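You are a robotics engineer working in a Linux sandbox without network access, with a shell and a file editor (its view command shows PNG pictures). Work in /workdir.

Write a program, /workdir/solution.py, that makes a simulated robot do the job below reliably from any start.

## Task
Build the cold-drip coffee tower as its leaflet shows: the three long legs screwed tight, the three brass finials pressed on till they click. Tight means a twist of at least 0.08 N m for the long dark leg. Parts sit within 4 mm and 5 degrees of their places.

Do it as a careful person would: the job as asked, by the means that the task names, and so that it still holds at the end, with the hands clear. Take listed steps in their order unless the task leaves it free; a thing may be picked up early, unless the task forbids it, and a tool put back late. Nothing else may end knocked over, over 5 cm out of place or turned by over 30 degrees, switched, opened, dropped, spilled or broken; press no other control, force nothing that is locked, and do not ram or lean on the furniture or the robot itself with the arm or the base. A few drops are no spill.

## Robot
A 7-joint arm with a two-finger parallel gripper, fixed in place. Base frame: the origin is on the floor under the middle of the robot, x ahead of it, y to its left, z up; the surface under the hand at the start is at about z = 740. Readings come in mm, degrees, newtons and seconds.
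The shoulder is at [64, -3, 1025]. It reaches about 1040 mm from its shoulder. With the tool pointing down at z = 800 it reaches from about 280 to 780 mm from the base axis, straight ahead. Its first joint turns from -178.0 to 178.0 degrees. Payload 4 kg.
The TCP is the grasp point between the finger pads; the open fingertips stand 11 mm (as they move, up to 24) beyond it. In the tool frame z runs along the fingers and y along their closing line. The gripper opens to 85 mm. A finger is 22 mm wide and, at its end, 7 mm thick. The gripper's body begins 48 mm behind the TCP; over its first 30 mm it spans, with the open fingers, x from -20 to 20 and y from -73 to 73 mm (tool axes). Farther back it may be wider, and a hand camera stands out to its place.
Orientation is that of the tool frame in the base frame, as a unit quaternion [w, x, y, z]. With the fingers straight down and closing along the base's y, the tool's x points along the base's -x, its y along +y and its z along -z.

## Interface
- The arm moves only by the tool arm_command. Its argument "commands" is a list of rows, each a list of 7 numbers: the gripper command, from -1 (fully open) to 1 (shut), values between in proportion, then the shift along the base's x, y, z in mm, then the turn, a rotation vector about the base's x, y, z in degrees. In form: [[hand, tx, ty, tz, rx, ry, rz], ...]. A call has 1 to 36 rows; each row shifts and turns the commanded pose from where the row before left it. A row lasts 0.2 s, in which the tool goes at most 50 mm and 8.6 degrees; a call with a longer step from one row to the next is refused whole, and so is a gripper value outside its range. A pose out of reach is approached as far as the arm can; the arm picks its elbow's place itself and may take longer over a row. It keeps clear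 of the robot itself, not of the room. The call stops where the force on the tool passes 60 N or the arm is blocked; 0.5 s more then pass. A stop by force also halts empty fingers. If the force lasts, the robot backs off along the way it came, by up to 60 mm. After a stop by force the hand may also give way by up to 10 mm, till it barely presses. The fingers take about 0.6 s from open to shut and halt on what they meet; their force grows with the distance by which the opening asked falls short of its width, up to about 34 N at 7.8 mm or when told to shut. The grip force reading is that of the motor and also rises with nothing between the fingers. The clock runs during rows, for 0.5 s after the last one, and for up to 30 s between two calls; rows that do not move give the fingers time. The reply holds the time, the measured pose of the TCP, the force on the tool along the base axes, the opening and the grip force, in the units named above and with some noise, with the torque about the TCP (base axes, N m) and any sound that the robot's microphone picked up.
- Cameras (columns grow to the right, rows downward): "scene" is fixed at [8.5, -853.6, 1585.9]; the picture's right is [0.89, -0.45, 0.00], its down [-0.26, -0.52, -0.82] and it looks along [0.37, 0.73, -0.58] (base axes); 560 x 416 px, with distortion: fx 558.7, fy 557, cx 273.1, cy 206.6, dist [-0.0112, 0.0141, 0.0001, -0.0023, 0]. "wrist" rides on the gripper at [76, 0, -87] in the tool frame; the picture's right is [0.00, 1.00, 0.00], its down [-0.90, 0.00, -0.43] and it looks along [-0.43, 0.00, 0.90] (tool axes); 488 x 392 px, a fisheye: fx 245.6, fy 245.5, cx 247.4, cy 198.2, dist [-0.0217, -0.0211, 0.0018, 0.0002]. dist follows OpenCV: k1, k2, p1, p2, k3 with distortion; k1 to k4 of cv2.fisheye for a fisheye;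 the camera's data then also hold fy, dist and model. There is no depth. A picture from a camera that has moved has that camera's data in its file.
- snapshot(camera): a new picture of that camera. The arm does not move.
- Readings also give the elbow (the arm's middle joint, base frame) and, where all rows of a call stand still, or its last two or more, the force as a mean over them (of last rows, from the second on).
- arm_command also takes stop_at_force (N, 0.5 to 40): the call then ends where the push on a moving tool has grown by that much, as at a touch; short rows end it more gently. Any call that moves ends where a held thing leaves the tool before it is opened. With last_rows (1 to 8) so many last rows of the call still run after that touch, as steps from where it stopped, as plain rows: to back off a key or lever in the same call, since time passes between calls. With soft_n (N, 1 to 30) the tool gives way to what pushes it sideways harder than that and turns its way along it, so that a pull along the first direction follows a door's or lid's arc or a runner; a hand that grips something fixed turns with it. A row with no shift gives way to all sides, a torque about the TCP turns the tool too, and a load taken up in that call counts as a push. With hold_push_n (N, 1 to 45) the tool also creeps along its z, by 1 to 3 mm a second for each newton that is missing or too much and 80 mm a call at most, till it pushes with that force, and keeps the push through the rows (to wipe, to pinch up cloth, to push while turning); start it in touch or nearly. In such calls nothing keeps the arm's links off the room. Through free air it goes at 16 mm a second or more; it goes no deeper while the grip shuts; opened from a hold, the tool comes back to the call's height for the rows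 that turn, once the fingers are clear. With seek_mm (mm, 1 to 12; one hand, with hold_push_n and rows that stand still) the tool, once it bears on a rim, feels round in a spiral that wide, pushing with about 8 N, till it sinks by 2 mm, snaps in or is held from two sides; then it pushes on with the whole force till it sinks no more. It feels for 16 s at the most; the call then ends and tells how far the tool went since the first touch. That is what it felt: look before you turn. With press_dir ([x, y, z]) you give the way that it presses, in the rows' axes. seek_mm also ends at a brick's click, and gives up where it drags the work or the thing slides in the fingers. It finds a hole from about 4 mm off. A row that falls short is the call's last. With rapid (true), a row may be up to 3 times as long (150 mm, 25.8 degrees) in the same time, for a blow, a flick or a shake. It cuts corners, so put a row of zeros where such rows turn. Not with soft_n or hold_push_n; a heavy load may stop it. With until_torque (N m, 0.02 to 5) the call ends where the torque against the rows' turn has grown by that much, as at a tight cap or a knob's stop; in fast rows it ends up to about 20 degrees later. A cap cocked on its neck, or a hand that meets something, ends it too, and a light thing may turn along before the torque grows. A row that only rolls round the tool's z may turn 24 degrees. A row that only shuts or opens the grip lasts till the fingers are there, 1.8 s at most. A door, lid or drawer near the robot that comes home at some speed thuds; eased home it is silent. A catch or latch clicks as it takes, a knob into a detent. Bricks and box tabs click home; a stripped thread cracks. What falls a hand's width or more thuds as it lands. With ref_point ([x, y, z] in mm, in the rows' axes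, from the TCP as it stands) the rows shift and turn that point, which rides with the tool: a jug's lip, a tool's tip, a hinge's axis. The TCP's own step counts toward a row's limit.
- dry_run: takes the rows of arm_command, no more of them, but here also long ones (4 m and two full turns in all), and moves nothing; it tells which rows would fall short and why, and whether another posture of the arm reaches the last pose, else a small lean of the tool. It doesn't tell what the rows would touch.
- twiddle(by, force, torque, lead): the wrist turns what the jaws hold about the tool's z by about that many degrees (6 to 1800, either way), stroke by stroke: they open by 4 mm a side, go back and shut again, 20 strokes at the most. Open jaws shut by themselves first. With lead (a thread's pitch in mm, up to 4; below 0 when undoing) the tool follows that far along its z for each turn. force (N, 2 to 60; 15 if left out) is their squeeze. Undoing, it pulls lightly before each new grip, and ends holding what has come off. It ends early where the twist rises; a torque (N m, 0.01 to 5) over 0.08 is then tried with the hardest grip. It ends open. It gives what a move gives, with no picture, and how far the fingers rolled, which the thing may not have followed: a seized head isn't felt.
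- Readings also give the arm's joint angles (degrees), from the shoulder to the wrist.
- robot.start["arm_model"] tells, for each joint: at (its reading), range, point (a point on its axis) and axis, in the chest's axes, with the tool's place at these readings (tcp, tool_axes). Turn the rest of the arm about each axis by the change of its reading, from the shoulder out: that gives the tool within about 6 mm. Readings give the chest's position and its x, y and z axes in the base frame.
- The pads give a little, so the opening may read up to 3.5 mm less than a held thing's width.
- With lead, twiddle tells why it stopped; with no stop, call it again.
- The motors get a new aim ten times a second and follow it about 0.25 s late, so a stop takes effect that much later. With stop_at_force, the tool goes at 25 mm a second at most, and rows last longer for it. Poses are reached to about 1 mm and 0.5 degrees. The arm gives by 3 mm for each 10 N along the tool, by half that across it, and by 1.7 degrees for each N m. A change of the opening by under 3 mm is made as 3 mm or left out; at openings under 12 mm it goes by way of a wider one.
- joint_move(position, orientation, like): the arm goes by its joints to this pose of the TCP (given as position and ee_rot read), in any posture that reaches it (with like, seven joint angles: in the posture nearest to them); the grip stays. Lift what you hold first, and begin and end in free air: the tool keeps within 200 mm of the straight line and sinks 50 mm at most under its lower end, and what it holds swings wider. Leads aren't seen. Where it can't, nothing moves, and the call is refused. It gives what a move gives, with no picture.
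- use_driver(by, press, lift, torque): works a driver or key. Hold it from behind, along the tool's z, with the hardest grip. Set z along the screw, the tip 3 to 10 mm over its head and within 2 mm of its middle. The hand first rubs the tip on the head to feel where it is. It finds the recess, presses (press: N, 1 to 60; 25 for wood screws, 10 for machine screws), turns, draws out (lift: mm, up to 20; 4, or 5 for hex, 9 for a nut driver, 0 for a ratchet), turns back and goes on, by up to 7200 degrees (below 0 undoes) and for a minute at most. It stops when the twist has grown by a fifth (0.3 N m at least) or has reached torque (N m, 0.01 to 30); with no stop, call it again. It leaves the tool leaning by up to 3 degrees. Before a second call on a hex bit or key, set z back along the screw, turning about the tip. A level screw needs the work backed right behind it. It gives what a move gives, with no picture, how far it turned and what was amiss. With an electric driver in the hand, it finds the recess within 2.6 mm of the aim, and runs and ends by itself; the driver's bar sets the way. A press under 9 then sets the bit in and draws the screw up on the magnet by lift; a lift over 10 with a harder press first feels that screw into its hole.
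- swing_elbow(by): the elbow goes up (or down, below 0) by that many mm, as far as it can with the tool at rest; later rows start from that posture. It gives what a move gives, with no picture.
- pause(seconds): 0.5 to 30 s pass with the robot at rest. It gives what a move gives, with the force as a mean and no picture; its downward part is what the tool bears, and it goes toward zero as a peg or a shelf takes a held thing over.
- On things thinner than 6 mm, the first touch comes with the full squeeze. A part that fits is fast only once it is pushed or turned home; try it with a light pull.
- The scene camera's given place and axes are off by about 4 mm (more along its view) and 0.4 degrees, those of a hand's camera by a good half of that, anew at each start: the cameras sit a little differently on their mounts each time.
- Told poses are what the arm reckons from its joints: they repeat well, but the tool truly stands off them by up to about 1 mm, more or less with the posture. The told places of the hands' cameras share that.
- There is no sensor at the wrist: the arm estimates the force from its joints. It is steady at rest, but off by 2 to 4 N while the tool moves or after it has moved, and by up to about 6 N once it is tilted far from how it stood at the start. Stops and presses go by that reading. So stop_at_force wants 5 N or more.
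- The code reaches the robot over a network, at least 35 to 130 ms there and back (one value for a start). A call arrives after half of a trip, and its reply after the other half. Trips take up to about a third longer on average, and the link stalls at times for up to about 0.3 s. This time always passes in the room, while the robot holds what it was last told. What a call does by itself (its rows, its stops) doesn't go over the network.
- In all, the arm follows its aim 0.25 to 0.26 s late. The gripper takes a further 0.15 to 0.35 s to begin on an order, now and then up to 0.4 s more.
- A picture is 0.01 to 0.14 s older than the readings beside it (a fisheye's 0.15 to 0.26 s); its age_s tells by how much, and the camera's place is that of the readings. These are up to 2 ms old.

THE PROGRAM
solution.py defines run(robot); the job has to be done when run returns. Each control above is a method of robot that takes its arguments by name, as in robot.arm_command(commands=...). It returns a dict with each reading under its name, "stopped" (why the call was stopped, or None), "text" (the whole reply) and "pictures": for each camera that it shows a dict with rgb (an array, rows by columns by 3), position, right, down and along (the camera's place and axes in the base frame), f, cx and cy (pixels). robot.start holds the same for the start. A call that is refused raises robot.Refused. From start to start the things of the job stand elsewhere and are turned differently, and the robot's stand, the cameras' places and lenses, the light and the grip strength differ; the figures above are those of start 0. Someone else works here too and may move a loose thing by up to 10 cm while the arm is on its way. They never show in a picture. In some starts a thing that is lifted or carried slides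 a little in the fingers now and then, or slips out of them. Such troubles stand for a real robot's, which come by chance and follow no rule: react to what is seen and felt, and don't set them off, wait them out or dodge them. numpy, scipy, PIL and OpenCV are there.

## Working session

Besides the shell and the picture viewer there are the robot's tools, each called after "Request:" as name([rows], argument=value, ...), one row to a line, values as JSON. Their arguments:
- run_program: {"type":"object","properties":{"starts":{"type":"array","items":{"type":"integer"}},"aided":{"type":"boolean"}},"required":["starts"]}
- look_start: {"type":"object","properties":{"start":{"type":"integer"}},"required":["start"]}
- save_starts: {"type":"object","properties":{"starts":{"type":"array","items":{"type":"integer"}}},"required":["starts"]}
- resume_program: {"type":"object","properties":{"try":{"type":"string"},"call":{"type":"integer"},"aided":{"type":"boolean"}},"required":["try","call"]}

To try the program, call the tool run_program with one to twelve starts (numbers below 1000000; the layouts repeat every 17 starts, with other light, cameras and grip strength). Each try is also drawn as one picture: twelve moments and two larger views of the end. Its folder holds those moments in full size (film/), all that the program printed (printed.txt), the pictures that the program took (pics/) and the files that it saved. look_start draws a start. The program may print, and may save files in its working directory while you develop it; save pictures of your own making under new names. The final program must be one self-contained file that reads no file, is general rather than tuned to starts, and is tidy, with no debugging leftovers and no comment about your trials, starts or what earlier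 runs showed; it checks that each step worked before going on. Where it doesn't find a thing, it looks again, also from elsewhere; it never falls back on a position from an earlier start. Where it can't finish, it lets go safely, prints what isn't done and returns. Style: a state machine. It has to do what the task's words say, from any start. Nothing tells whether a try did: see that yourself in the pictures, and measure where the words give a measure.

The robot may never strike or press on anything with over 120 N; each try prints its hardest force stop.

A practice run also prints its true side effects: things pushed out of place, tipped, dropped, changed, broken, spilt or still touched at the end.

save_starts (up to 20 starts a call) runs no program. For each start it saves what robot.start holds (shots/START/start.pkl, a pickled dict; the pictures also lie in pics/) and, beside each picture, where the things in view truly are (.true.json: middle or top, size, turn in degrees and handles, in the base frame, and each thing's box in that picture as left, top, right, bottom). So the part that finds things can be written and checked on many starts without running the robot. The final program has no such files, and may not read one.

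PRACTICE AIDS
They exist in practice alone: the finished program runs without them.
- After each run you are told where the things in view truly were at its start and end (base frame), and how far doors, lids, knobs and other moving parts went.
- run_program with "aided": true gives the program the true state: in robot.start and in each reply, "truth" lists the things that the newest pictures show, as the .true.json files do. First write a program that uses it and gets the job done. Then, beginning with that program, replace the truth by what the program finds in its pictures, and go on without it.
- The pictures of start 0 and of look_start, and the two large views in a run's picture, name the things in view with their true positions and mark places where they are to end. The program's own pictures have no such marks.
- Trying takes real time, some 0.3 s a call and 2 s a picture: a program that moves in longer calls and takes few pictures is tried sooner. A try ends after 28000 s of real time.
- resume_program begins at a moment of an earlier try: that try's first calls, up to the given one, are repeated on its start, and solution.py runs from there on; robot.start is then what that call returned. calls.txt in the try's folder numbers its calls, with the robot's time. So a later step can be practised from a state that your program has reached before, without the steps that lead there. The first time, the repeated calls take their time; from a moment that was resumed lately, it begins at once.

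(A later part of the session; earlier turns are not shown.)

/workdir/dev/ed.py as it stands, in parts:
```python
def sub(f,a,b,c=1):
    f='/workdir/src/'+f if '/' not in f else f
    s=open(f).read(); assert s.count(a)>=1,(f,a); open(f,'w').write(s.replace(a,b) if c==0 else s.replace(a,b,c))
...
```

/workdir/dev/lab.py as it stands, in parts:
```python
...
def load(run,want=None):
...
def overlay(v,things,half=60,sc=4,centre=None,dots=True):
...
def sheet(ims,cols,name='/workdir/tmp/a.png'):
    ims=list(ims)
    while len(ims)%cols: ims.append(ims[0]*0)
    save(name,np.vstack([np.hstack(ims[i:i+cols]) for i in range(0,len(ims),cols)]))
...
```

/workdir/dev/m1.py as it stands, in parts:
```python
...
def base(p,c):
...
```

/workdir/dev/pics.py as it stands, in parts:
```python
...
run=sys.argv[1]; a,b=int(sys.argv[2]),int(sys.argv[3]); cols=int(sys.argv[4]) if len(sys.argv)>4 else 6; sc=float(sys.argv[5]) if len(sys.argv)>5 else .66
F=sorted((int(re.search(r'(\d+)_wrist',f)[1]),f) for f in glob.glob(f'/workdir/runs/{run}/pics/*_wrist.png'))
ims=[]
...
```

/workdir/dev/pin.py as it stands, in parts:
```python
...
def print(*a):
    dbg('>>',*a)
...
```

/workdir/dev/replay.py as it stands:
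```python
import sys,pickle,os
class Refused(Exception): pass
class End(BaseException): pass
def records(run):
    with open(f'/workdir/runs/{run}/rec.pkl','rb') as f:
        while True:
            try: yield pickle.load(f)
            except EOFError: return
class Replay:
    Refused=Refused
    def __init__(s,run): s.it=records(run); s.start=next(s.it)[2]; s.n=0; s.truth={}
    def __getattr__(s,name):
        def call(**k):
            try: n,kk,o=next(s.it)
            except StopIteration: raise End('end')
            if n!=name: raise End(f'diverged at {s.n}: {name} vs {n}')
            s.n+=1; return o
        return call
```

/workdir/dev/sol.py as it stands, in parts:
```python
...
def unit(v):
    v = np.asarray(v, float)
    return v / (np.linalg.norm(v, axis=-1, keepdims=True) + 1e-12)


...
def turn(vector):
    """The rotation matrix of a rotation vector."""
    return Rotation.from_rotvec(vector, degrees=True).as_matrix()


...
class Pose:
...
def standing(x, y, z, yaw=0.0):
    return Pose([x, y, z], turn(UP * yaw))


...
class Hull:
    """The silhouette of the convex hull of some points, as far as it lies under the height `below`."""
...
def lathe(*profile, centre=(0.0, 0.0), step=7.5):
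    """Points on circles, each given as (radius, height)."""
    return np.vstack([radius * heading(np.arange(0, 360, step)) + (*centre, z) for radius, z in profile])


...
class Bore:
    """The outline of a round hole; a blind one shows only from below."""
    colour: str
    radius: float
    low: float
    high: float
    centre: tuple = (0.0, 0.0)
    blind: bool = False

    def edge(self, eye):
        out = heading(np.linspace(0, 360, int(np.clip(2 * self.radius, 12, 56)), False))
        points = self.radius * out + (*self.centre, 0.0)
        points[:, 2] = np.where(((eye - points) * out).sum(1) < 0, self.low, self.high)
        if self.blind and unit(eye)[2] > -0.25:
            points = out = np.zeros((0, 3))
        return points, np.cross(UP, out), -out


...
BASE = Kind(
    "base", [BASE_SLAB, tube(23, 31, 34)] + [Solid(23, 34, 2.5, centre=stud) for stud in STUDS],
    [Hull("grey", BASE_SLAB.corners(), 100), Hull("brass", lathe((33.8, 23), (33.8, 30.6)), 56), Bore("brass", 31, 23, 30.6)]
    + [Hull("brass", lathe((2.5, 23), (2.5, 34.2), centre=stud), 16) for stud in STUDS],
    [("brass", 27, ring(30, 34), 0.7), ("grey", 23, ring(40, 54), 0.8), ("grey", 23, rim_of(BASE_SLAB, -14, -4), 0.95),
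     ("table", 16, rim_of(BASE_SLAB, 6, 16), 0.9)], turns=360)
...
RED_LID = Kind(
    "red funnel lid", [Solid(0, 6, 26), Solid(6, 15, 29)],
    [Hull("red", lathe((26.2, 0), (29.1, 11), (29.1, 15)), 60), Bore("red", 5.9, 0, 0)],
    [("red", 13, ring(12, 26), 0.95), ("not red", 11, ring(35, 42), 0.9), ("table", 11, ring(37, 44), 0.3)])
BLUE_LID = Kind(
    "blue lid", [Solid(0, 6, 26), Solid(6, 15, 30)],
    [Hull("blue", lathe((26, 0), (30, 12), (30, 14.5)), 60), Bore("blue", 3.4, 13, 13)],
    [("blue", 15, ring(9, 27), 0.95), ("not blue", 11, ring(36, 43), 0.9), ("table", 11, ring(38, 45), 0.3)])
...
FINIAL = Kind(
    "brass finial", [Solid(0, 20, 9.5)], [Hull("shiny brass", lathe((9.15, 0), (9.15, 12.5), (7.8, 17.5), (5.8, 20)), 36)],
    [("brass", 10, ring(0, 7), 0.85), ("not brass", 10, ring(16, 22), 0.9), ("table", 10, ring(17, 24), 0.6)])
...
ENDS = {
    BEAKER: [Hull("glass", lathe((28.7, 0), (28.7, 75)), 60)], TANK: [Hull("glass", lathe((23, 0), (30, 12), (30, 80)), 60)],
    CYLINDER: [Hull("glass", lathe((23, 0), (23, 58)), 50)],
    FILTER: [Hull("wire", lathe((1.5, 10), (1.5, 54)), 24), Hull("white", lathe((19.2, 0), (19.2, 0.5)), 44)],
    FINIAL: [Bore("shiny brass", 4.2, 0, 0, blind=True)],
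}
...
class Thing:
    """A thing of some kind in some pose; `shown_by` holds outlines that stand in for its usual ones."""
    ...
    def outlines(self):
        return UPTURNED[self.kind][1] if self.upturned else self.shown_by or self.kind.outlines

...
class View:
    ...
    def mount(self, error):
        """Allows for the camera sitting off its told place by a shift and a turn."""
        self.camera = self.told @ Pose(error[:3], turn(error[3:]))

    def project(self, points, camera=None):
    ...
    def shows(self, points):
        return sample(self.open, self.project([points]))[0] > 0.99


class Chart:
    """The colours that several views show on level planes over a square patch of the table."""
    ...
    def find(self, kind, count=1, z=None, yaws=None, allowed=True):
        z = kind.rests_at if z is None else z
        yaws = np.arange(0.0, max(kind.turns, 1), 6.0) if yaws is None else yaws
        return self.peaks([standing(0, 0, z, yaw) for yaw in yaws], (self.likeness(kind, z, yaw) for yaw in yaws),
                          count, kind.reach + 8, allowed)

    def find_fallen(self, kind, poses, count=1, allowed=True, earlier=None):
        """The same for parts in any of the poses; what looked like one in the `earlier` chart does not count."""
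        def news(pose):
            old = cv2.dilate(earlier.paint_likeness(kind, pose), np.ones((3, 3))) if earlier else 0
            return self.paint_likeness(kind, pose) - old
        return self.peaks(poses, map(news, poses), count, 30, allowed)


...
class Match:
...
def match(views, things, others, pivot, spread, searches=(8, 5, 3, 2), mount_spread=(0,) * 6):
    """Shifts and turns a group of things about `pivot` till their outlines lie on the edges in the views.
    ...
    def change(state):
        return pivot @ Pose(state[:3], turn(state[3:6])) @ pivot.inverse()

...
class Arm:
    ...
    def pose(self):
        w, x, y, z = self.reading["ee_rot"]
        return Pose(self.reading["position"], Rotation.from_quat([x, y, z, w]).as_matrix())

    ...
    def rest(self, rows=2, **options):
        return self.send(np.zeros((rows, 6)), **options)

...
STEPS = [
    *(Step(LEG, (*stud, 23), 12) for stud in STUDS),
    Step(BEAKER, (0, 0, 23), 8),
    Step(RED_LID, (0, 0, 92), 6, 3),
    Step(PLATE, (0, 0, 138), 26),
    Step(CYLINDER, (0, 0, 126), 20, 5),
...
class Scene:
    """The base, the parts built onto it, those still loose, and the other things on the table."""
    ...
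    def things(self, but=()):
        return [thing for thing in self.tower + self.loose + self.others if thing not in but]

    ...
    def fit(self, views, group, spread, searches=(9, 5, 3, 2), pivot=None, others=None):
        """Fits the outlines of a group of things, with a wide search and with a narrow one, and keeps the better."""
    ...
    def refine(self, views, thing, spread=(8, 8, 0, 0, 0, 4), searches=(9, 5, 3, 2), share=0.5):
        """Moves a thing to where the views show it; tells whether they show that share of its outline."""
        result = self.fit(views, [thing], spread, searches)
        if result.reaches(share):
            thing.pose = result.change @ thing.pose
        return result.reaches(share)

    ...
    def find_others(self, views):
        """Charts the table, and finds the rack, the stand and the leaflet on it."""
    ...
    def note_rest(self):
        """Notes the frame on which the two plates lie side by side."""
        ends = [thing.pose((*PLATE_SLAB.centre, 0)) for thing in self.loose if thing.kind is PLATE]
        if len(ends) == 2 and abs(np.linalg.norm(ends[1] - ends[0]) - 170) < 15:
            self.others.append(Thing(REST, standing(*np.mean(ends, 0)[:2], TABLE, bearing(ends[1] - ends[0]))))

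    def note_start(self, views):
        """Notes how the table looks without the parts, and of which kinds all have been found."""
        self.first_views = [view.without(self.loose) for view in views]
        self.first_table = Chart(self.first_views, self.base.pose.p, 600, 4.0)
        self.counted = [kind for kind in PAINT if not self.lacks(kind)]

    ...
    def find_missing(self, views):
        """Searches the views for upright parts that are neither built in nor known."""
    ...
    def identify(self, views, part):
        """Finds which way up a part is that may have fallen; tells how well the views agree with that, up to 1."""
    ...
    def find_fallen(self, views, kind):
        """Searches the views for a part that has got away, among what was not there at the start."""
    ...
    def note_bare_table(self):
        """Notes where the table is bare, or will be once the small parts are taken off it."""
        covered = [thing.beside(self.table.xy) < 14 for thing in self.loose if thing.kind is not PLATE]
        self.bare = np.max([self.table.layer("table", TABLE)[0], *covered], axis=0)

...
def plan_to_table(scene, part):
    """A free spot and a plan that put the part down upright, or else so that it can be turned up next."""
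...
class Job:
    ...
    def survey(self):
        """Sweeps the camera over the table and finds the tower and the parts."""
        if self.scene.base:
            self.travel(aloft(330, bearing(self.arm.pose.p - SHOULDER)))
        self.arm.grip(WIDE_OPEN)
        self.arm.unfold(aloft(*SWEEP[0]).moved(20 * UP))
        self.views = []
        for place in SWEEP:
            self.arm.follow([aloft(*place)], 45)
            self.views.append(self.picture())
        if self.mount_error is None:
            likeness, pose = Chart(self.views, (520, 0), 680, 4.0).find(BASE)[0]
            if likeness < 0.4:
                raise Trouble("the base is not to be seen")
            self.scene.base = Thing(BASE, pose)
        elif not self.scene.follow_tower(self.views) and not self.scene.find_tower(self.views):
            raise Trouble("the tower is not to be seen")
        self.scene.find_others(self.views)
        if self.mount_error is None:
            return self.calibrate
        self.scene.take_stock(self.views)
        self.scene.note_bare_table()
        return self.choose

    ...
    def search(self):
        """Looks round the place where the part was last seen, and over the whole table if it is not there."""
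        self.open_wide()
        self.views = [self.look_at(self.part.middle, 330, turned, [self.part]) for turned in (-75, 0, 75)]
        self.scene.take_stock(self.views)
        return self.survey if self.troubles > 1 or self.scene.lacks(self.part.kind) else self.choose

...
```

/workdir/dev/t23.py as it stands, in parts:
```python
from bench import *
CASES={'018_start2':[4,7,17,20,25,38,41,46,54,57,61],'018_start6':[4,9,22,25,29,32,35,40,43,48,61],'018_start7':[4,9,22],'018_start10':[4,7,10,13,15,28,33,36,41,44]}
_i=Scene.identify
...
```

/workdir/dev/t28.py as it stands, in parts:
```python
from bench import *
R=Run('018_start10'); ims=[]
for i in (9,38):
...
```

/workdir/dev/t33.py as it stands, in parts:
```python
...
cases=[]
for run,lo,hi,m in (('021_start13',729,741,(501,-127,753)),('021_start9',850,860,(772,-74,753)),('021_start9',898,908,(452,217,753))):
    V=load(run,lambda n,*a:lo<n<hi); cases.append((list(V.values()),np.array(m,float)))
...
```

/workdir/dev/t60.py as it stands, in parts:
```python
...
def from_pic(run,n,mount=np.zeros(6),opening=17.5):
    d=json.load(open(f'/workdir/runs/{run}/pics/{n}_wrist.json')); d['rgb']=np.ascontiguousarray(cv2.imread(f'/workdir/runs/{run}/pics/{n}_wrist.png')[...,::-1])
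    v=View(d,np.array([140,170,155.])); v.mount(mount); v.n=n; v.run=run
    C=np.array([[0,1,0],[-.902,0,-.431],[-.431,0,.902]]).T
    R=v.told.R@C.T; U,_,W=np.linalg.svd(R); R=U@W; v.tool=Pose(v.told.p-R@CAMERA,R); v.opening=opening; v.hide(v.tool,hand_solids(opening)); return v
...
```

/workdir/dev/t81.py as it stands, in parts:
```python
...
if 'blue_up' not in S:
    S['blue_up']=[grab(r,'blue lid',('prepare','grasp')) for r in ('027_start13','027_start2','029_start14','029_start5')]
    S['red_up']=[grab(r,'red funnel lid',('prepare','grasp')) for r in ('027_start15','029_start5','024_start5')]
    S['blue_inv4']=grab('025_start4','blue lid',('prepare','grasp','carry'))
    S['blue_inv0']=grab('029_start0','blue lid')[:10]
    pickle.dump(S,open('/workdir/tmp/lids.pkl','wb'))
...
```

View /workdir/tmp/a.png

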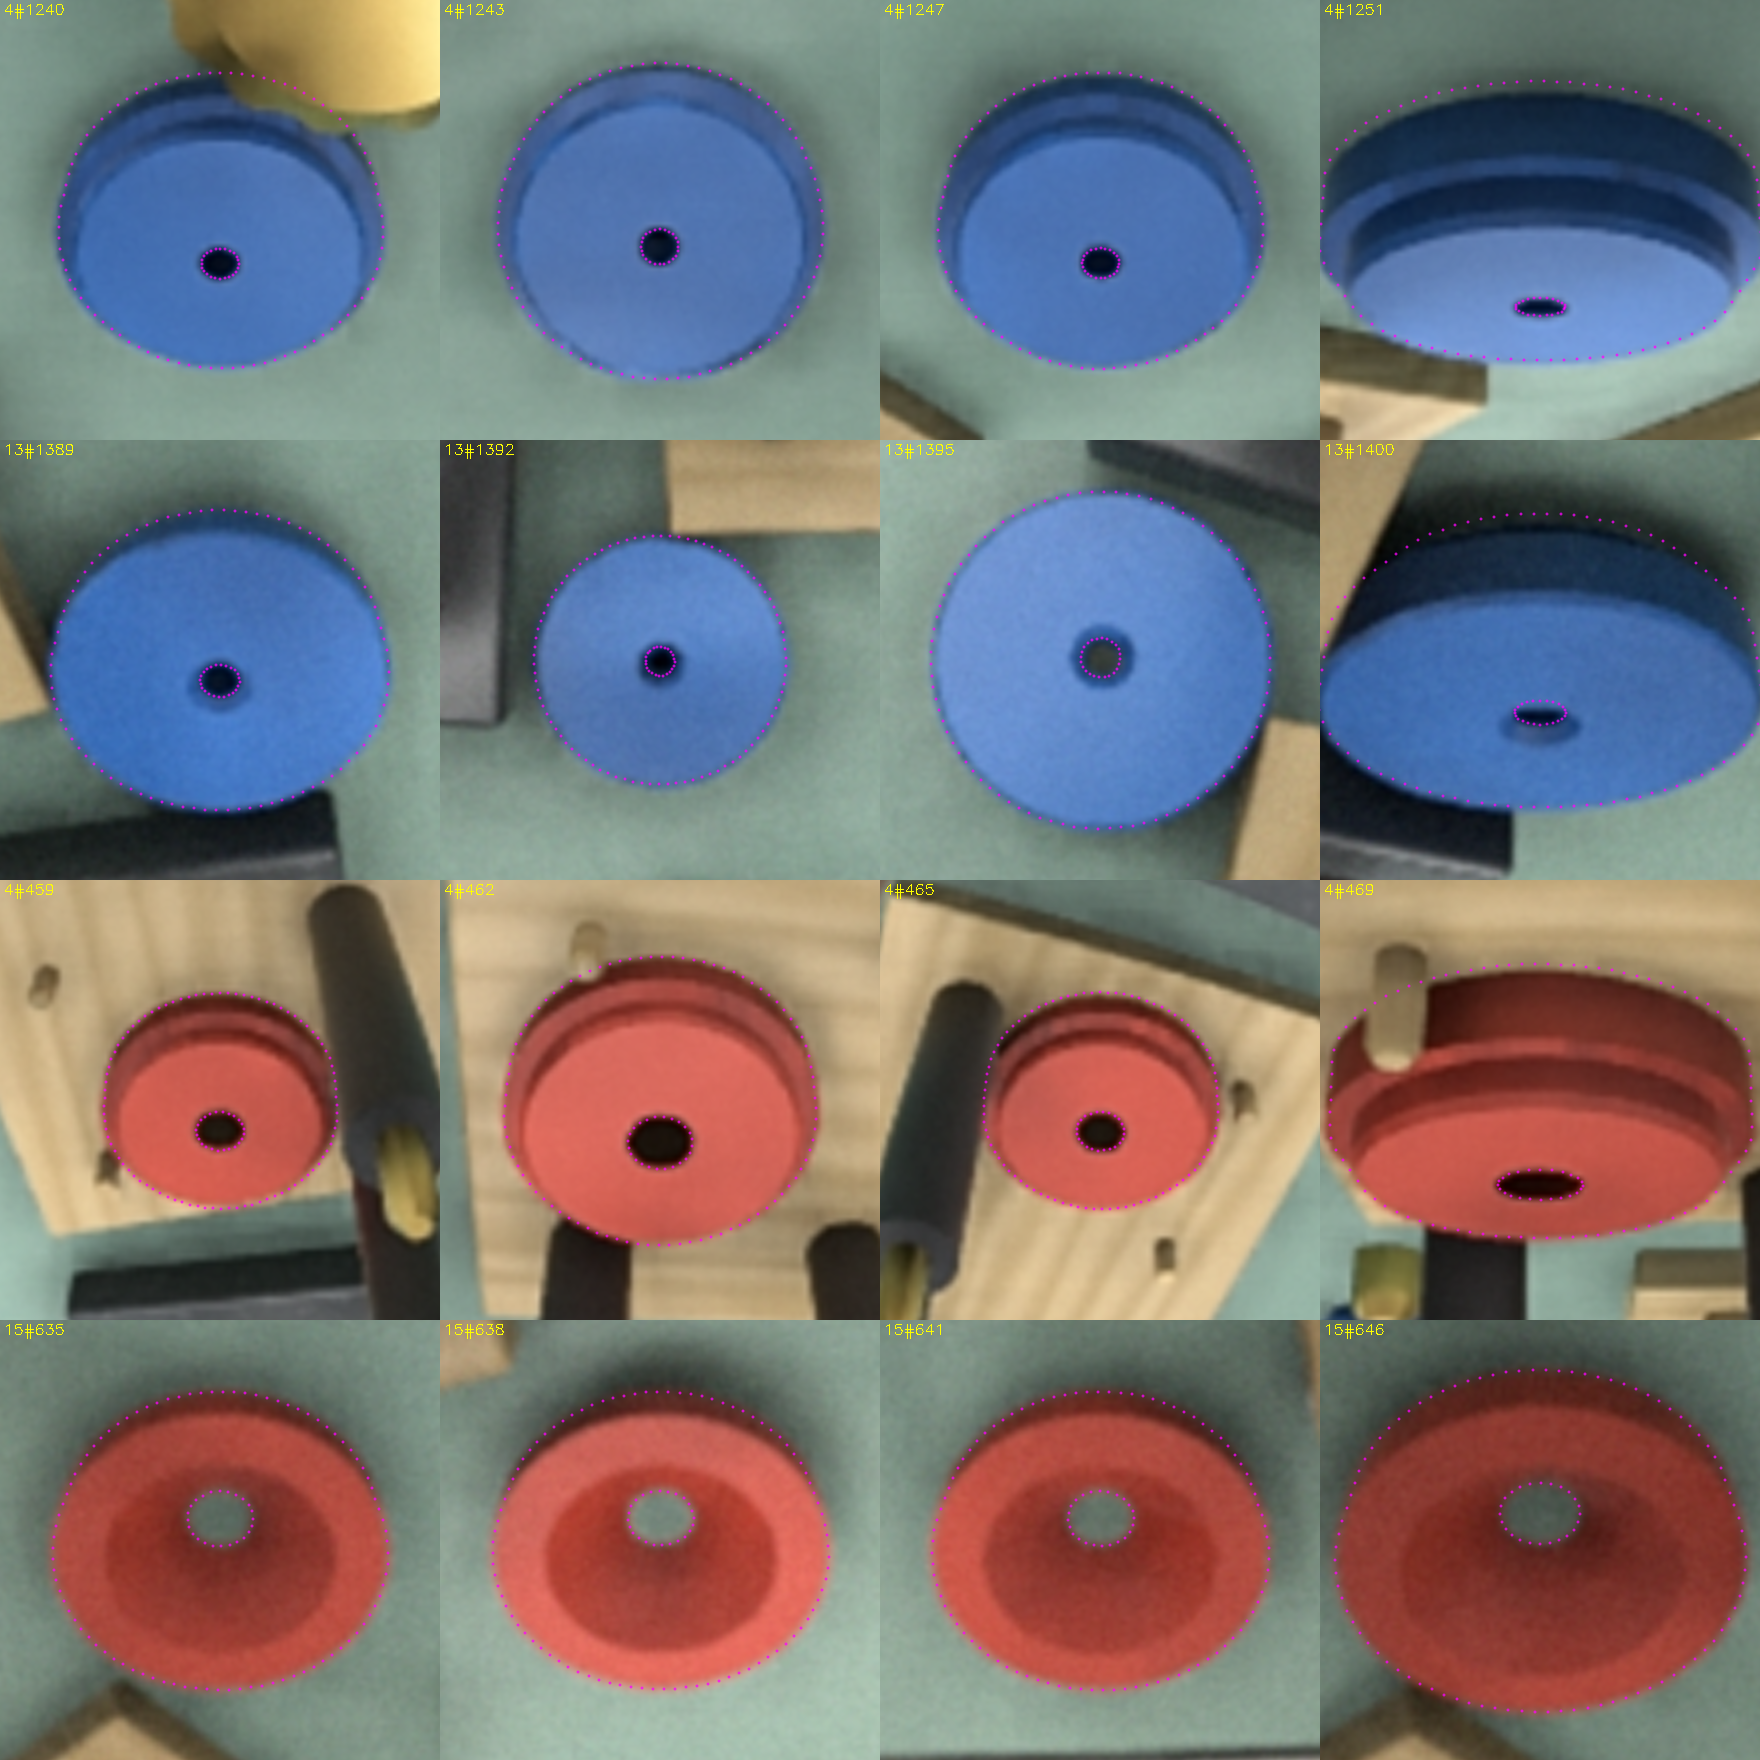

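```bash
cd /workdir/dev; cp -r ../src src_v9b 2>/dev/null; cp sol.py sol_v9.py; cat > /tmp/e.py <<'E'
from ed import *
sub('b_shapes','''    """The outline of a round hole; a blind one shows only from below."""''','''    """The outline of a round hole; with a `side`, it shows only from above (1) or only from below (-1)."""''')
sub('b_shapes','    blind: bool = False\n','    side: int = 0\n')
sub('b_shapes','if self.blind and unit(eye)[2] > -0.25:','if self.side and self.side * unit(eye)[2] < 0.25:')
sub('b_shapes','Hull("red", lathe((26.2, 0), (29.1, 11), (29.1, 15)), 60)','Hull("red", lathe((24.6, 0), (28.5, 5.5), (28.9, 15.1)), 60)')
sub('b_shapes','''[Hull("blue", lathe((26, 0), (30, 12), (30, 14.5)), 60), Bore("blue", 3.4, 13, 13)],''',
'''[Hull("blue", lathe((25.5, 0), (29.5, 5.8), (29.7, 14.8)), 60), Bore("blue", 3.4, 13.4, 13.4, side=1),
     Bore("blue", 3.3, -0.5, -0.5, side=-1)],''')
sub('b_shapes','''    FINIAL: [Bore("shiny brass", 4.2, 0, 0, blind=True)],''','''    FINIAL: [Bore("shiny brass", 4.2, 0, 0, side=-1)], RED_LID: 2 * RED_LID.outlines[1:], BLUE_LID: 2 * BLUE_LID.outlines[1:],''')
E
cat ed.py; PYTHONPATH=. python /tmp/e.py; cat ../src/[a-z]_*.py > sol.py
cat > fin.py <<'E'
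"""scene of a final run, from its pictures"""
from lab import *
from t60 import from_pic
def pics(run): return sorted(int(re.search(r'(\d+)_wrist',f)[1]) for f in glob.glob(f'/workdir/runs/{run}/pics/*_wrist.png'))
def scene_of(run,built):
    N=[n for n in pics(run) if n>0]
    V=[from_pic(run,f'{n:03d}',opening=85) for n in N[:17]]
    s=Scene(); s.base=Thing(BASE,Chart(V[:11],(520,0),680,4.0).find(BASE)[0][1]); s.find_others(V[:11]); s.find_missing(V[:11])
    r=match(V[11:],[s.base],s.things(but=[s.base]),s.base.pose,(10,10,0,0,0,5),(14,9,5,3,2,2),(3,3,3,.5,.5,.5))
    s.base.pose=r.change@s.base.pose
    for v in V: v.mount(r.mount)
    s.loose=[]; s.find_others(V); s.find_missing(V); s.note_rest(); s.note_bare_table(); s.note_start(V)
    for st in STEPS[:built]:
        s.loose.remove([t for t in s.loose if t.kind is st.kind][0]); s.built.append(Thing(st.kind,s.base.pose@Pose(st.place)))
    return s,r.mount
E
cat > t83.py <<'E'
from fin import *
run='034_start27'
s,m=scene_of(run,16); print(s.base.pose.p,m,[(t.kind.name,t.pose.p) for t in s.loose+s.others])
s.loose=[t for t in s.loose if t.kind is not BLUE_LID]; s.upset[BLUE_LID]=np.array([540,-70,800.])
g=lambda *ns:[from_pic(run,n,m,85) for n in ns]
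for V in (g(1142,1145,1148),g(*[n for n in pics(run) if 1154<=n<=1185])):
    s.loose=[t for t in s.loose if t.kind is not BLUE_LID]; t=time.time(); s.find_fallen(V,BLUE_LID); p=s.loose[-1]; print(p.kind.name,p.middle,p.pose.tilt,time.time()-t)
V=g(1191,1194,1197); print(s.identify(V,p),p.middle,p.pose.tilt)
sheet([overlay(v,[p],55,4) for v in V+g(1202)],4)
for q in (p.pose,p.pose@Pose((0,0,20.6),turn([0,180,0]))):
    t=Thing(BLUE_LID,q,BLUE_LID.outlines+ENDS[BLUE_LID])
    for _ in range(2): r=s.fit(V,[t],(4,4,4,5,5,8),others=s.things(but=[p])); t.pose=r.change@t.pose
    print(t.pose.tilt,t.middle,r.met,r.shown,r.closeness/(r.shown+10))
sh,plan=plan_to_table(s,p); print(sh and sh.p, plan and (plan.grip,plan.rest.tilt))
E
python t83.py
```

```text
def sub(f,a,b,c=1):
    f='/workdir/src/'+f if '/' not in f else f
    s=open(f).read(); assert s.count(a)>=1,(f,a); open(f,'w').write(s.replace(a,b) if c==0 else s.replace(a,b,c))
def between(f,a,b,new):
    f='/workdir/src/'+f if '/' not in f else f
    s=open(f).read(); i=s.index(a); j=s.index(b,i+1) if b else len(s); open(f,'w').write(s[:i]+new+s[j:])
[625.39  94.38 740.  ] [ 2.33 -0.14  0.13 -0.07  0.06 -0.01] [('valve pin', array([ 524.69, -104.81,  752.  ])), ('blue lid', array([ 530.12, -301.26,  740.  ])), ('rack', array([ 695.14, -109.63,  740.  ])), ('stand', array([ 525.65, -104.26,  740.  ])), ('leaflet', array([843.39, 300.38, 740.  ])), ('shelf rest', array([591.42, 422.86, 740.  ]))]
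blue lid [533.95 -64.53 759.5 ] 180.0 11.30251431465149
blue lid [534.25 -64.18 759.5 ] 180.0 14.495023250579834
0.4140845309484781 [534.26 -63.85 755.71] 162.9530697827052Traceback (most recent call last):
  File "/tmp/e.py", line 2, in <module>
    sub('b_shapes','''    """The outline of a round hole; a blind one shows only from below."""''','''    """The outline of a round hole; with a `side`, it shows only from above (1) or only from below (-1)."""''')
    ~~~^^^^^^^^^^^^^^^^^^^^^^^^^^^^^^^^^^^^^^^^^^^^^^^^^^^^^^^^^^^^^^^^^^^^^^^^^^^^^^^^^^^^^^^^^^^^^^^^^^^^^^^^^^^^^^^^^^^^^^^^^^^^^^^^^^^^^^^^^^^^^^^^^^^^^^^^^^^^^^^^^^^^^^^^^^^^^^^^^^^^^^^^^^^^^^^^^^^^^^^^^^^^^^
  File "/workdir/dev/ed.py", line 3, in sub
    s=open(f).read(); assert s.count(a)>=1,(f,a); open(f,'w').write(s.replace(a,b) if c==0 else s.replace(a,b,c))
      ~~~~^^^
FileNotFoundError: [Errno 2] No such file or directory: '/workdir/src/b_shapes'
Traceback (most recent call last):
  File "/workdir/dev/t83.py", line 11, in <module>
    t=Thing(BLUE_LID,q,BLUE_LID.outlines+ENDS[BLUE_LID])
                                         ~~~~^^^^^^^^^^
KeyError: Kind(name='blue lid', solids=[Solid(low=0, high=6, radius=26, half=(0.0, 0.0), centre=(0.0, 0.0), hole=0.0), Solid(low=6, high=15, radius=30, half=(0.0, 0.0), centre=(0.0, 0.0), hole=0.0)], outlines=[Hull(colour='blue', points=array([[ 26.  ,   0.  ,   0.  ],
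       [ 25.78,   3.39,   0.  ],
       [ 25.11,   6.73,   0.  ],
       [ 24.02,   9.95,   0.  ],
       [ 22.52,  13.  ,   0.  ],
       [ 20.63,  15.83,   0.  ],
       [ 18.38,  18.38,   0.  ],
       [ 15.83,  20.63,   0.  ],
       [ 13.  ,  22.52,   0.  ],
       [  9.95,  24.02,   0.  ],
       [  6.73,  25.11,   0.  ],
       [  3.39,  25.78,   0.  ],
       [  0.  ,  26.  ,   0.  ],
       [ -3.39,  25.78,   0.  ],
       [ -6.73,  25.11,   0.  ],
       [ -9.95,  24.02,   0.  ],
       [-13.  ,  22.52,   0.  ],
       [-15.83,  20.63,   0.  ],
       [-18.38,  18.38,   0.  ],
       [-20.63,  15.83,   0.  ],
       [-22.52,  13.  ,   0.  ],
       [-24.02,   9.95,   0.  ],
       [-25.11,   6.73,   0.  ],
       [-25.78,   3.39,   0.  ],
       [-26.  ,   0.  ,   0.  ],
       [-25.78,  -3.39,   0.  ],
       [-25.11,  -6.73,   0.  ],
       [-24.02,  -9.95,   0.  ],
       [-22.52, -13.  ,   0.  ],
       [-20.63, -15.83,   0.  ],
       [-18.38, -18.38,   0.  ],
       [-15.83, -20.63,   0.  ],
       [-13.  , -22.52,   0.  ],
       [ -9.95, -24.02,   0.  ],
       [ -6.73, -25.11,   0.  ],
       [ -3.39, -25.78,   0.  ],
       [ -0.  , -26.  ,   0.  ],
       [  3.39, -25.78,   0.  ],
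       [  6.73, -25.11,   0.  ],
       [  9.95, -24.02,   0.  ],
       [ 13.  , -22.52,   0.  ],
       [ 15.83, -20.63,   0.  ],
       [ 18.38, -18.38,   0.  ],
       [ 20.63, -15.83,   0.  ],
       [ 22.52, -13.  ,   0.  ],
       [ 24.02,  -9.95,   0.  ],
       [ 25.11,  -6.73,   0.  ],
       [ 25.78,  -3.39,   0.  ],
       [ 30.  ,   0.  ,  12.  ],
       [ 29.74,   3.92,  12.  ],
       [ 28.98,   7.76,  12.  ],
       [ 27.72,  11.48,  12.  ],
       [ 25.98,  15.  ,  12.  ],
       [ 23.8 ,  18.26,  12.  ],
       [ 21.21,  21.21,  12.  ],
       [ 18.26,  23.8 ,  12.  ],
       [ 15.  ,  25.98,  12.  ],
       [ 11.48,  27.72,  12.  ],
       [  7.76,  28.98,  12.  ],
       [  3.92,  29.74,  12.  ],
       [  0.  ,  30.  ,  12.  ],
       [ -3.92,  29.74,  12.  ],
       [ -7.76,  28.98,  12.  ],
       [-11.48,  27.72,  12.  ],
       [-15.  ,  25.98,  12.  ],
       [-18.26,  23.8 ,  12.  ],
       [-21.21,  21.21,  12.  ],
       [-23.8 ,  18.26,  12.  ],
       [-25.98,  15.  ,  12.  ],
       [-27.72,  11.48,  12.  ],
       [-28.98,   7.76,  12.  ],
       [-29.74,   3.92,  12.  ],
       [-30.  ,   0.  ,  12.  ],
       [-29.74,  -3.92,  12.  ],
       [-28.98,  -7.76,  12.  ],
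       [-27.72, -11.48,  12.  ],
       [-25.98, -15.  ,  12.  ],
       [-23.8 , -18.26,  12.  ],
       [-21.21, -21.21,  12.  ],
       [-18.26, -23.8 ,  12.  ],
       [-15.  , -25.98,  12.  ],
       [-11.48, -27.72,  12.  ],
       [ -7.76, -28.98,  12.  ],
       [ -3.92, -29.74,  12.  ],
       [ -0.  , -30.  ,  12.  ],
       [  3.92, -29.74,  12.  ],
       [  7.76, -28.98,  12.  ],
       [ 11.48, -27.72,  12.  ],
       [ 15.  , -25.98,  12.  ],
       [ 18.26, -23.8 ,  12.  ],
       [ 21.21, -21.21,  12.  ],
       [ 23.8 , -18.26,  12.  ],
       [ 25.98, -15.  ,  12.  ],
       [ 27.72, -11.48,  12.  ],
       [ 28.98,  -7.76,  12.  ],
       [ 29.74,  -3.92,  12.  ],
       [ 30.  ,   0.  ,  14.5 ],
       [ 29.74,   3.92,  14.5 ],
       [ 28.98,   7.76,  14.5 ],
       [ 27.72,  11.48,  14.5 ],
       [ 25.98,  15.  ,  14.5 ],
       [ 23.8 ,  18.26,  14.5 ],
       [ 21.21,  21.21,  14.5 ],
       [ 18.26,  23.8 ,  14.5 ],
       [ 15.  ,  25.98,  14.5 ],
       [ 11.48,  27.72,  14.5 ],
       [  7.76,  28.98,  14.5 ],
       [  3.92,  29.74,  14.5 ],
       [  0.  ,  30.  ,  14.5 ],
       [ -3.92,  29.74,  14.5 ],
       [ -7.76,  28.98,  14.5 ],
       [-11.48,  27.72,  14.5 ],
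       [-15.  ,  25.98,  14.5 ],
       [-18.26,  23.8 ,  14.5 ],
       [-21.21,  21.21,  14.5 ],
       [-23.8 ,  18.26,  14.5 ],
       [-25.98,  15.  ,  14.5 ],
       [-27.72,  11.48,  14.5 ],
       [-28.98,   7.76,  14.5 ],
       [-29.74,   3.92,  14.5 ],
       [-30.  ,   0.  ,  14.5 ],
       [-29.74,  -3.92,  14.5 ],
       [-28.98,  -7.76,  14.5 ],
       [-27.72, -11.48,  14.5 ],
       [-25.98, -15.  ,  14.5 ],
       [-23.8 , -18.26,  14.5 ],
       [-21.21, -21.21,  14.5 ],
       [-18.26, -23.8 ,  14.5 ],
       [-15.  , -25.98,  14.5 ],
       [-11.48, -27.72,  14.5 ],
       [ -7.76, -28.98,  14.5 ],
       [ -3.92, -29.74,  14.5 ],
       [ -0.  , -30.  ,  14.5 ],
       [  3.92, -29.74,  14.5 ],
       [  7.76, -28.98,  14.5 ],
       [ 11.48, -27.72,  14.5 ],
       [ 15.  , -25.98,  14.5 ],
       [ 18.26, -23.8 ,  14.5 ],
       [ 21.21, -21.21,  14.5 ],
       [ 23.8 , -18.26,  14.5 ],
       [ 25.98, -15.  ,  14.5 ],
       [ 27.72, -11.48,  14.5 ],
       [ 28.98,  -7.76,  14.5 ],
       [ 29.74,  -3.92,  14.5 ]]), count=60, below=inf), Bore(colour='blue', radius=3.4, low=13, high=13, centre=(0.0, 0.0), blind=False)], clues=[('blue', 15, <function ring.<locals>.region at 0x7f78a00e4b80>, 0.95), ('not blue', 11, <function ring.<locals>.region at 0x7f78a00e4c20>, 0.9), ('table', 11, <function ring.<locals>.region at 0x7f78a00e4cc0>, 0.3)], rests_at=740.0, turns=0)
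```

View /workdir/tmp/a.png

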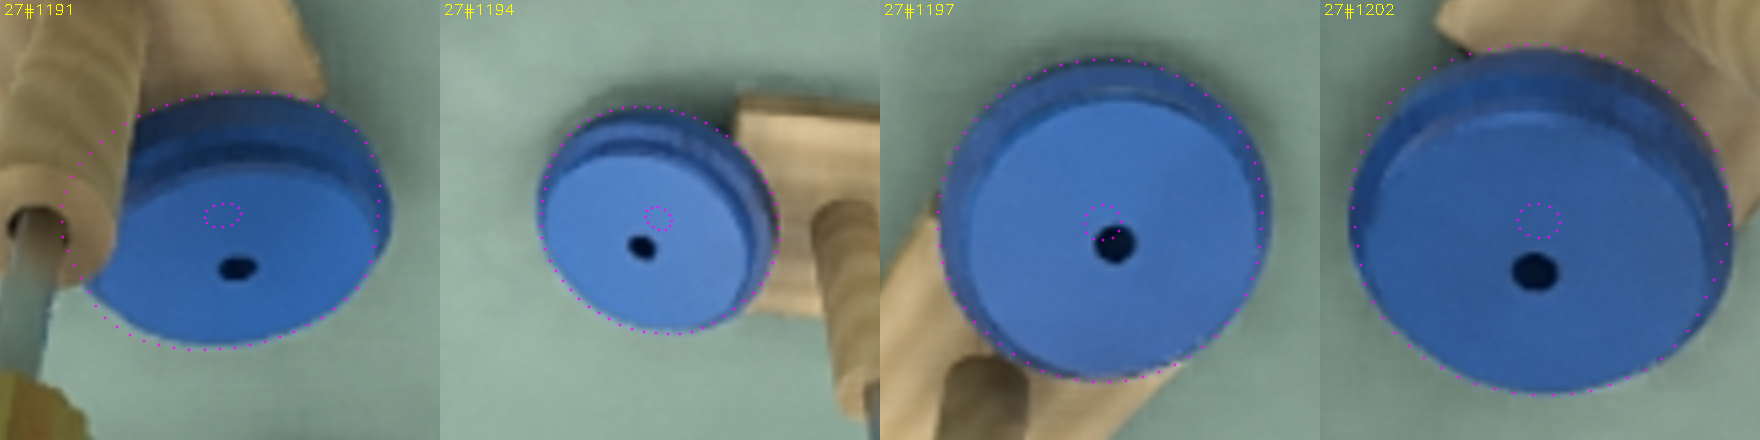

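```bash
cd /workdir/dev; sed -i "s/'b_shapes'/'b_shapes.py'/" /tmp/e.py; PYTHONPATH=. python /tmp/e.py && cat ../src/[a-z]_*.py > sol.py && python t83.py 2>&1 | tail -12 | cut -c1-400
```

```text
[625.39  94.38 740.  ] [ 2.33 -0.14  0.13 -0.07  0.06 -0.01] [('valve pin', array([ 524.69, -104.81,  752.  ])), ('blue lid', array([ 530.11, -301.35,  740.  ])), ('rack', array([ 695.14, -109.63,  740.  ])), ('stand', array([ 525.65, -104.26,  740.  ])), ('leaflet', array([843.39, 300.38, 740.  ])), ('shelf rest', array([591.42, 422.86, 740.  ]))]
blue lid [533.88 -63.76 753.99] 164.23395987593244 16.848537921905518
blue lid [534.31 -63.46 754.07] 166.53616795986304 22.772278785705566
0.6492774682833224 [534.11 -63.67 755.11] 163.80662533491594
163.4153084527763 [534.09 -63.68 755.08] 246 271 0.7427001663302953
11.308200597773117 [533.88 -64.98 750.46] 142 264 0.46871115054283646
[ 539.39 -251.62  740.  ] (Grip(middle=(0, 0, 10.5), depth=3.5, width=60, play=18.0, yaws=array([  0,  15,  30,  45,  60,  75,  90, 105, 120, 135, 150, 165, 180, 195, 210, 225, 240, 255, 270, 285, 300, 315, 330, 345]), cost=0.0, tilt=163.80662533491594, aside=0.0, roll=0.0), 171.72164301734682)
```

View /workdir/tmp/a.png

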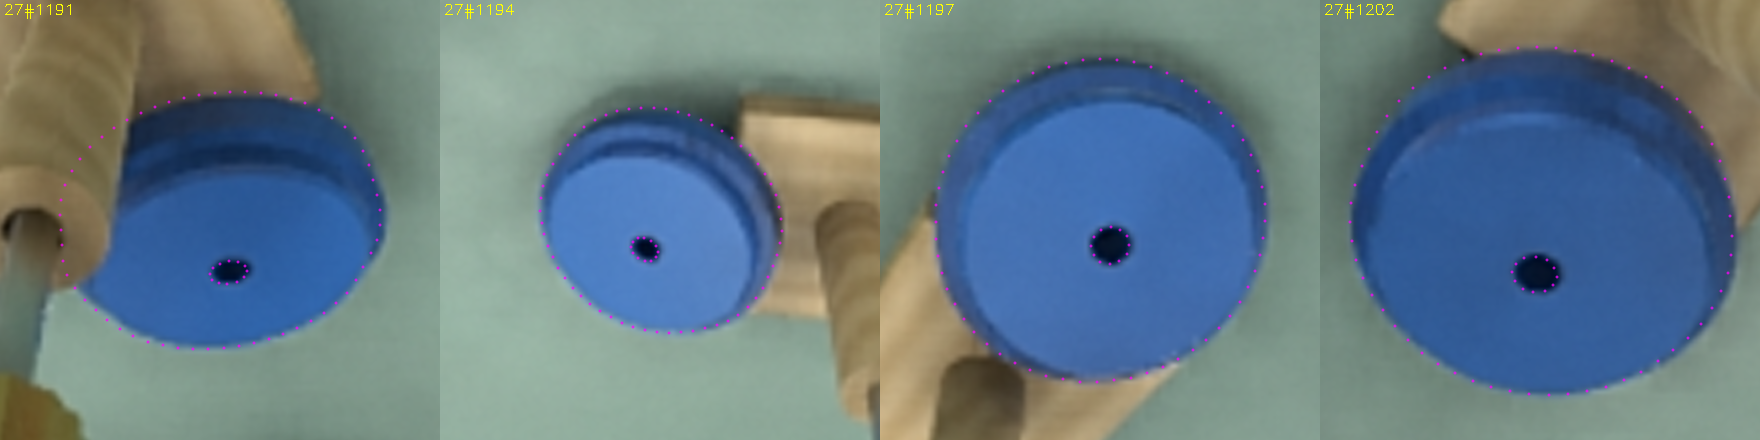

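```bash
cd /workdir/dev; cat > t84.py <<'E'
from lab import *
def scene_h(run,built):
    V=list(load(run,lambda n,step,state,p: step==0 and state in('survey','calibrate')).values())[:17]
    s=Scene(); s.base=Thing(BASE,Chart(V[:11],(520,0),680,4.0).find(BASE)[0][1]); s.refine(V[11:],s.base,(10,10,0,0,0,5),(14,9,5,3,2))
    s.find_others(V); s.find_missing(V); s.note_rest()
    for st in STEPS[:built]:
        s.loose.remove([t for t in s.loose if t.kind is st.kind][0]); s.built.append(Thing(st.kind,s.base.pose@Pose(st.place)))
    return s
C=[('018_start10',RED_LID,(760.4,-9.3,756.2),21),('021_start1',RED_LID,(529.3,-90.6,757),25),('025_start4',RED_LID,(504.4,45.8,761.5),180),
('018_start6',BLUE_LID,(459,-145.5,761),0),('021_start13',BLUE_LID,(524,146,770.5),0),('021_start4',BLUE_LID,(454.4,176.9,775.9),0),('025_start8',BLUE_LID,(541.3,-226.1,770.5),0),
('029_start0',BLUE_LID,(485.3,75.8,770.5),180),('025_start4',BLUE_LID,(357.7,81,747.5),180),('027_start13',BLUE_LID,(478.8,24.2,747.5),0),('024_start5',RED_LID,(389.7,134.3,747.5),0)]
for run,kind,m,tilt in C[int(sys.argv[1])::2]:
    s=scene_h(run,4 if kind is RED_LID else 16); s.loose=[t for t in s.loose if t.kind is not kind]
    L=list(load(run,lambda n,step,state,p: p==kind.name and state in('search','prepare')).values())
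    near=lambda v: np.linalg.norm(v.project(np.array(m))-(247,190))<70
    for state in ('search','prepare'):
        V=[v for v in L if v.state==state and (near(v) or state=='search') and v.shows([np.array(m)])[0] and v.n>min([u.n for u in L if u.state=='search'],default=0)-1][:3]
        if not V: continue
        p=Thing(kind,standing(m[0]+4,m[1]-5,740)); s.loose.append(p); sc=s.identify(V,p); s.loose.remove(p)
        t=Thing(kind,p.pose@Pose((0,0,20.6),turn([0,180,0])),kind.outlines+ENDS[kind]); u=Thing(kind,p.pose,t.shown_by); o=[]
        for w in (u,t):
            for _ in range(2): r=s.fit(V,[w],(4,4,4,5,5,8),others=s.things()); w.pose=r.change@w.pose
            o.append(r.closeness/(r.shown+10))
        print(run,kind.name,state,len(V),'true',tilt,'est %.0f'%p.pose.tilt,'score %.2f'%sc,p.middle-m,'own %.2f flipped %.2f'%tuple(o),flush=True)
E
(python t84.py 0 > /tmp/o0 2>&1 & python t84.py 1 > /tmp/o1 2>&1; wait); cat /tmp/o0 /tmp/o1 | cut -c1-200
```

```text
018_start10 red funnel lid search 3 true 21 est 23 score 0.69 [ 0.2   0.62 -3.45] own 0.90 flipped 0.59
018_start10 red funnel lid prepare 3 true 21 est 22 score 0.72 [-0.16 -0.08 -0.34] own 0.84 flipped 0.40
025_start4 red funnel lid search 3 true 180 est 179 score 0.77 [ 0.05 -0.04 -0.04] own 0.65 flipped 0.73
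025_start4 red funnel lid prepare 3 true 180 est 180 score 0.77 [-0.2   0.09  0.  ] own 0.76 flipped 0.78
021_start13 blue lid search 3 true 0 est 0 score 0.31 [ -6.02   0.86 123.2 ] own 0.35 flipped 0.42
021_start13 blue lid prepare 3 true 0 est 162 score 0.43 [ 1.93  0.55 10.74] own 0.53 flipped 0.57
025_start8 blue lid search 3 true 0 est 0 score 0.75 [ 0.1  -0.12  0.  ] own 0.83 flipped 0.75
025_start8 blue lid prepare 3 true 0 est 0 score 0.81 [0.06 0.13 0.  ] own 0.80 flipped 0.57
025_start4 blue lid search 3 true 180 est 180 score 0.88 [ 1.05 -0.16  0.  ] own 0.89 flipped 0.77
025_start4 blue lid prepare 3 true 180 est 180 score 0.79 [0.75 0.3  0.  ] own 0.80 flipped 0.55
024_start5 red funnel lid search 3 true 0 est 0 score 0.80 [ 0.02 -0.26  0.  ] own 0.83 flipped 0.56
024_start5 red funnel lid prepare 3 true 0 est 0 score 0.82 [-0.04 -0.    0.  ] own 0.83 flipped 0.40
021_start1 red funnel lid search 3 true 25 est 19 score 0.71 [ 0.54  0.24 -2.21] own 0.81 flipped 0.45
021_start1 red funnel lid prepare 3 true 25 est 24 score 0.71 [-0.05  0.07  0.02] own 0.81 flipped 0.38
018_start6 blue lid search 3 true 0 est 0 score 0.28 [ -4.81   1.23 -13.5 ] own 0.87 flipped 0.58
018_start6 blue lid prepare 3 true 0 est 0 score 0.06 [ -3.56   2.52 -13.5 ] own 0.90 flipped 0.40
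021_start4 blue lid search 3 true 0 est 180 score 0.03 [ -2.17  -3.92 -28.4 ] own 0.00 flipped 0.00
021_start4 blue lid prepare 3 true 0 est 0 score 0.73 [ 0.04 -0.16  0.65] own 0.84 flipped 0.62
029_start0 blue lid search 3 true 180 est 178 score 0.67 [ 0.02 -0.06 -0.68] own 0.79 flipped 0.59
029_start0 blue lid prepare 3 true 180 est 180 score 0.78 [ 0.15 -0.44  0.  ] own 0.80 flipped 0.51
027_start13 blue lid search 3 true 0 est 0 score 0.82 [-0.16  0.26  0.  ] own 0.81 flipped 0.63
027_start13 blue lid prepare 3 true 0 est 0 score 0.81 [ 0.06 -0.04  0.  ] own 0.80 flipped 0.64
```

```bash
cd /workdir/dev; cat t39.py; cat t70.py | head -30; ls ../runs
```

```text
from lab import *
for run in sys.argv[1:]:
    V=list(load(run,lambda n,step,state,part: n<80 and state in('survey','calibrate')).values())
    sc=Scene(); l,p=Chart(V[:11],(520,0),680,4.0).find(BASE)[0]; sc.base=Thing(BASE,p); sc.refine(V[11:14],sc.base)
    sc.find_others(V); sc.find_missing(V); sc.note_rest()
    far=max(np.linalg.norm(t.pose.p[:2]-SHOULDER[:2]) for t in sc.loose)
    print(run,len(sc.loose),len(sc.others),round(far),flush=True)
from lab import *
_f=Chart.find
def find(s,kind,*a,**k):
    r=_f(s,kind,*a,**k)
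    if kind is VALVE: print('  valve',[round(l,2) for l,p in r],end=' ')
    return r
Chart.find=find
exec(open('t39.py').read().replace('from lab import *',''))
011_start0
011_start1
011_start2
011_start3
011_start4
011_start5
011_start6
011_start7
011_start8
012_start10
012_start11
012_start12
012_start13
012_start14
012_start15
012_start16
012_start9
013_start0
014_start0
015_start0
015_start1
015_start2
015_start3
015_start5
015_start8
016_start0
016_start1
016_start2
016_start3
016_start4
016_start5
016_start8
016_start9
017_start0
017_start1
017_start4
017_start5
017_start8
017_start9
018_start10
018_start2
018_start6
018_start7
019_start10
019_start11
019_start2
019_start3
019_start6
019_start7
020_start12
020_start13
020_start14
020_start15
020_start16
020_start3
021_start1
021_start13
021_start4
021_start9
022_start0
023_start14
023_start8
024_start0
024_start1
024_start4
024_start5
024_start8
024_start9
025_start1
025_start12
025_start16
025_start3
025_start4
025_start8
027_start10
027_start11
027_start13
027_start15
027_start2
027_start7
028_start16
028_start4
029_start0
029_start14
029_start3
029_start5
029_start6
029_start9
030_start17
030_start18
030_start21
030_start22
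030_start25
030_start26
031_start5
032_start5
033_start5
034_start20
034_start27
034_start28
034_start29
034_start31
034_start33
```

```bash
cd /workdir/dev; cat > t85.py <<'E'
exec(open('t84.py').read().split('for run,kind')[0])
ims=[]
for run,kind,m,tilt in (C[3],C[4]):
    s=scene_h(run,16); s.loose=[t for t in s.loose if t.kind is not kind]
    L=list(load(run,lambda n,step,state,p: p==kind.name and state in('search','prepare')).values())
    print(run,s.base.pose.p,[(v.n,v.state[0]) for v in L][:14])
    n0=min(u.n for u in L if u.state=='search')
    V=[v for v in L if v.state=='prepare' and v.n>n0][:4]
    ims+=[overlay(v,[Thing(kind,standing(m[0],m[1],m[2]-7.5))],70,3) for v in V]
sheet(ims,4)
E
python t85.py; grep -n "blue lid" ../runs/021_start13/log.txt | sed -n 1,22p | cut -c1-170
```

```text
018_start6 [524.2   94.59 740.  ] [(567, 'p'), (602, 's'), (605, 's'), (608, 's'), (613, 'p'), (616, 'p'), (619, 'p'), (627, 's'), (630, 's'), (633, 's'), (675, 'p'), (678, 'p'), (681, 'p')]
021_start13 [523.81 145.13 740.  ] [(141, 'p'), (161, 's'), (164, 's'), (167, 's'), (172, 'p'), (175, 'p'), (178, 'p')]
2:    loose 0 missing ['valve pin', 'blue banded tank', 'blue lid', 'red banded beaker', 'red funnel lid', 'long leg', 'green flanged cylinder', 'brass finial', 'filter d
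43:#136 t=336 [0] prepare blue lid [645.5  99.7 909.5] j 
44:    match blue lid 1 v 1 [-0.5  0.6  0. ] [0. 0. 0.] 72/72 -> [ 415.9 -106.6  740. ]
45:    match blue lid 1 v 1 [-0.5  0.6  0. ] [0. 0. 0.] 72/72 -> [ 415.9 -106.6  740. ]
47:#141 t=354 [0] grasp blue lid [ 421.1 -108.3  884.3] j 
48:    match blue lid 1 v 1 [-0.4 -0.   0. ] [0. 0. 0.] 61/72 -> [ 415.4 -106.6  740. ]
49:    match blue lid 1 v 1 [-0.5  0.   0. ] [0. 0. 0.] 63/72 -> [ 415.4 -106.6  740. ]
50:    match blue lid 1 v 1 [-0.2 -0.1  0. ] [ 0.  0. -0.] 37/56 -> [ 415.6 -106.5  740. ]
51:    match blue lid 1 v 1 [ 0.1 -0.1  0. ] [ 0.  0. -0.] 39/56 -> [ 415.3 -106.5  740. ]
53:DROP blue lid from [ 522.9  144.4 1078.1] thud
55:#154 t=381 [0] recover blue lid [ 523.5  144.5 1104.1] j 
56:#157 t=384 [0] search blue lid [ 523.5  144.5 1153.7] j 
57:    identify blue lid from [522.3 143.6 747.5] score 0.78 middle [524.7 144.6 770.5] tilt 0 heading 0 11.6s true-est [ 0.3  1.4 -0.5] z [763.0, 778.0] tilt 0
58:    identify blue lid from [552.3 146.6 747.5] score 0.78 middle [524.8 144.6 770.5] tilt 0 heading 0 13.0s true-est [ 0.2  1.4 -0.5] z [763.0, 778.0] tilt 0
59:    identify blue lid from [534.3 173.6 747.5] score 0.78 middle [524.8 144.7 770.5] tilt 0 heading 0 11.3s true-est [ 0.2  1.3 -0.5] z [763.0, 778.0] tilt 0
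61:#167 t=400 [0] prepare blue lid [ 495.5   91.2 1262.1] j 
62:    identify blue lid from [524.7 144.6 770.5] score 0.55 middle [523.8 146.2 770.5] tilt 0 heading 0 19.2s true-est [ 1.2 -0.2 -0.5] z [763.0, 778.0] tilt 0
63:RESULT blue lid upright true-est [ 1.2 -0.2 -0.5] z [763.0, 778.0] tilt 0
```

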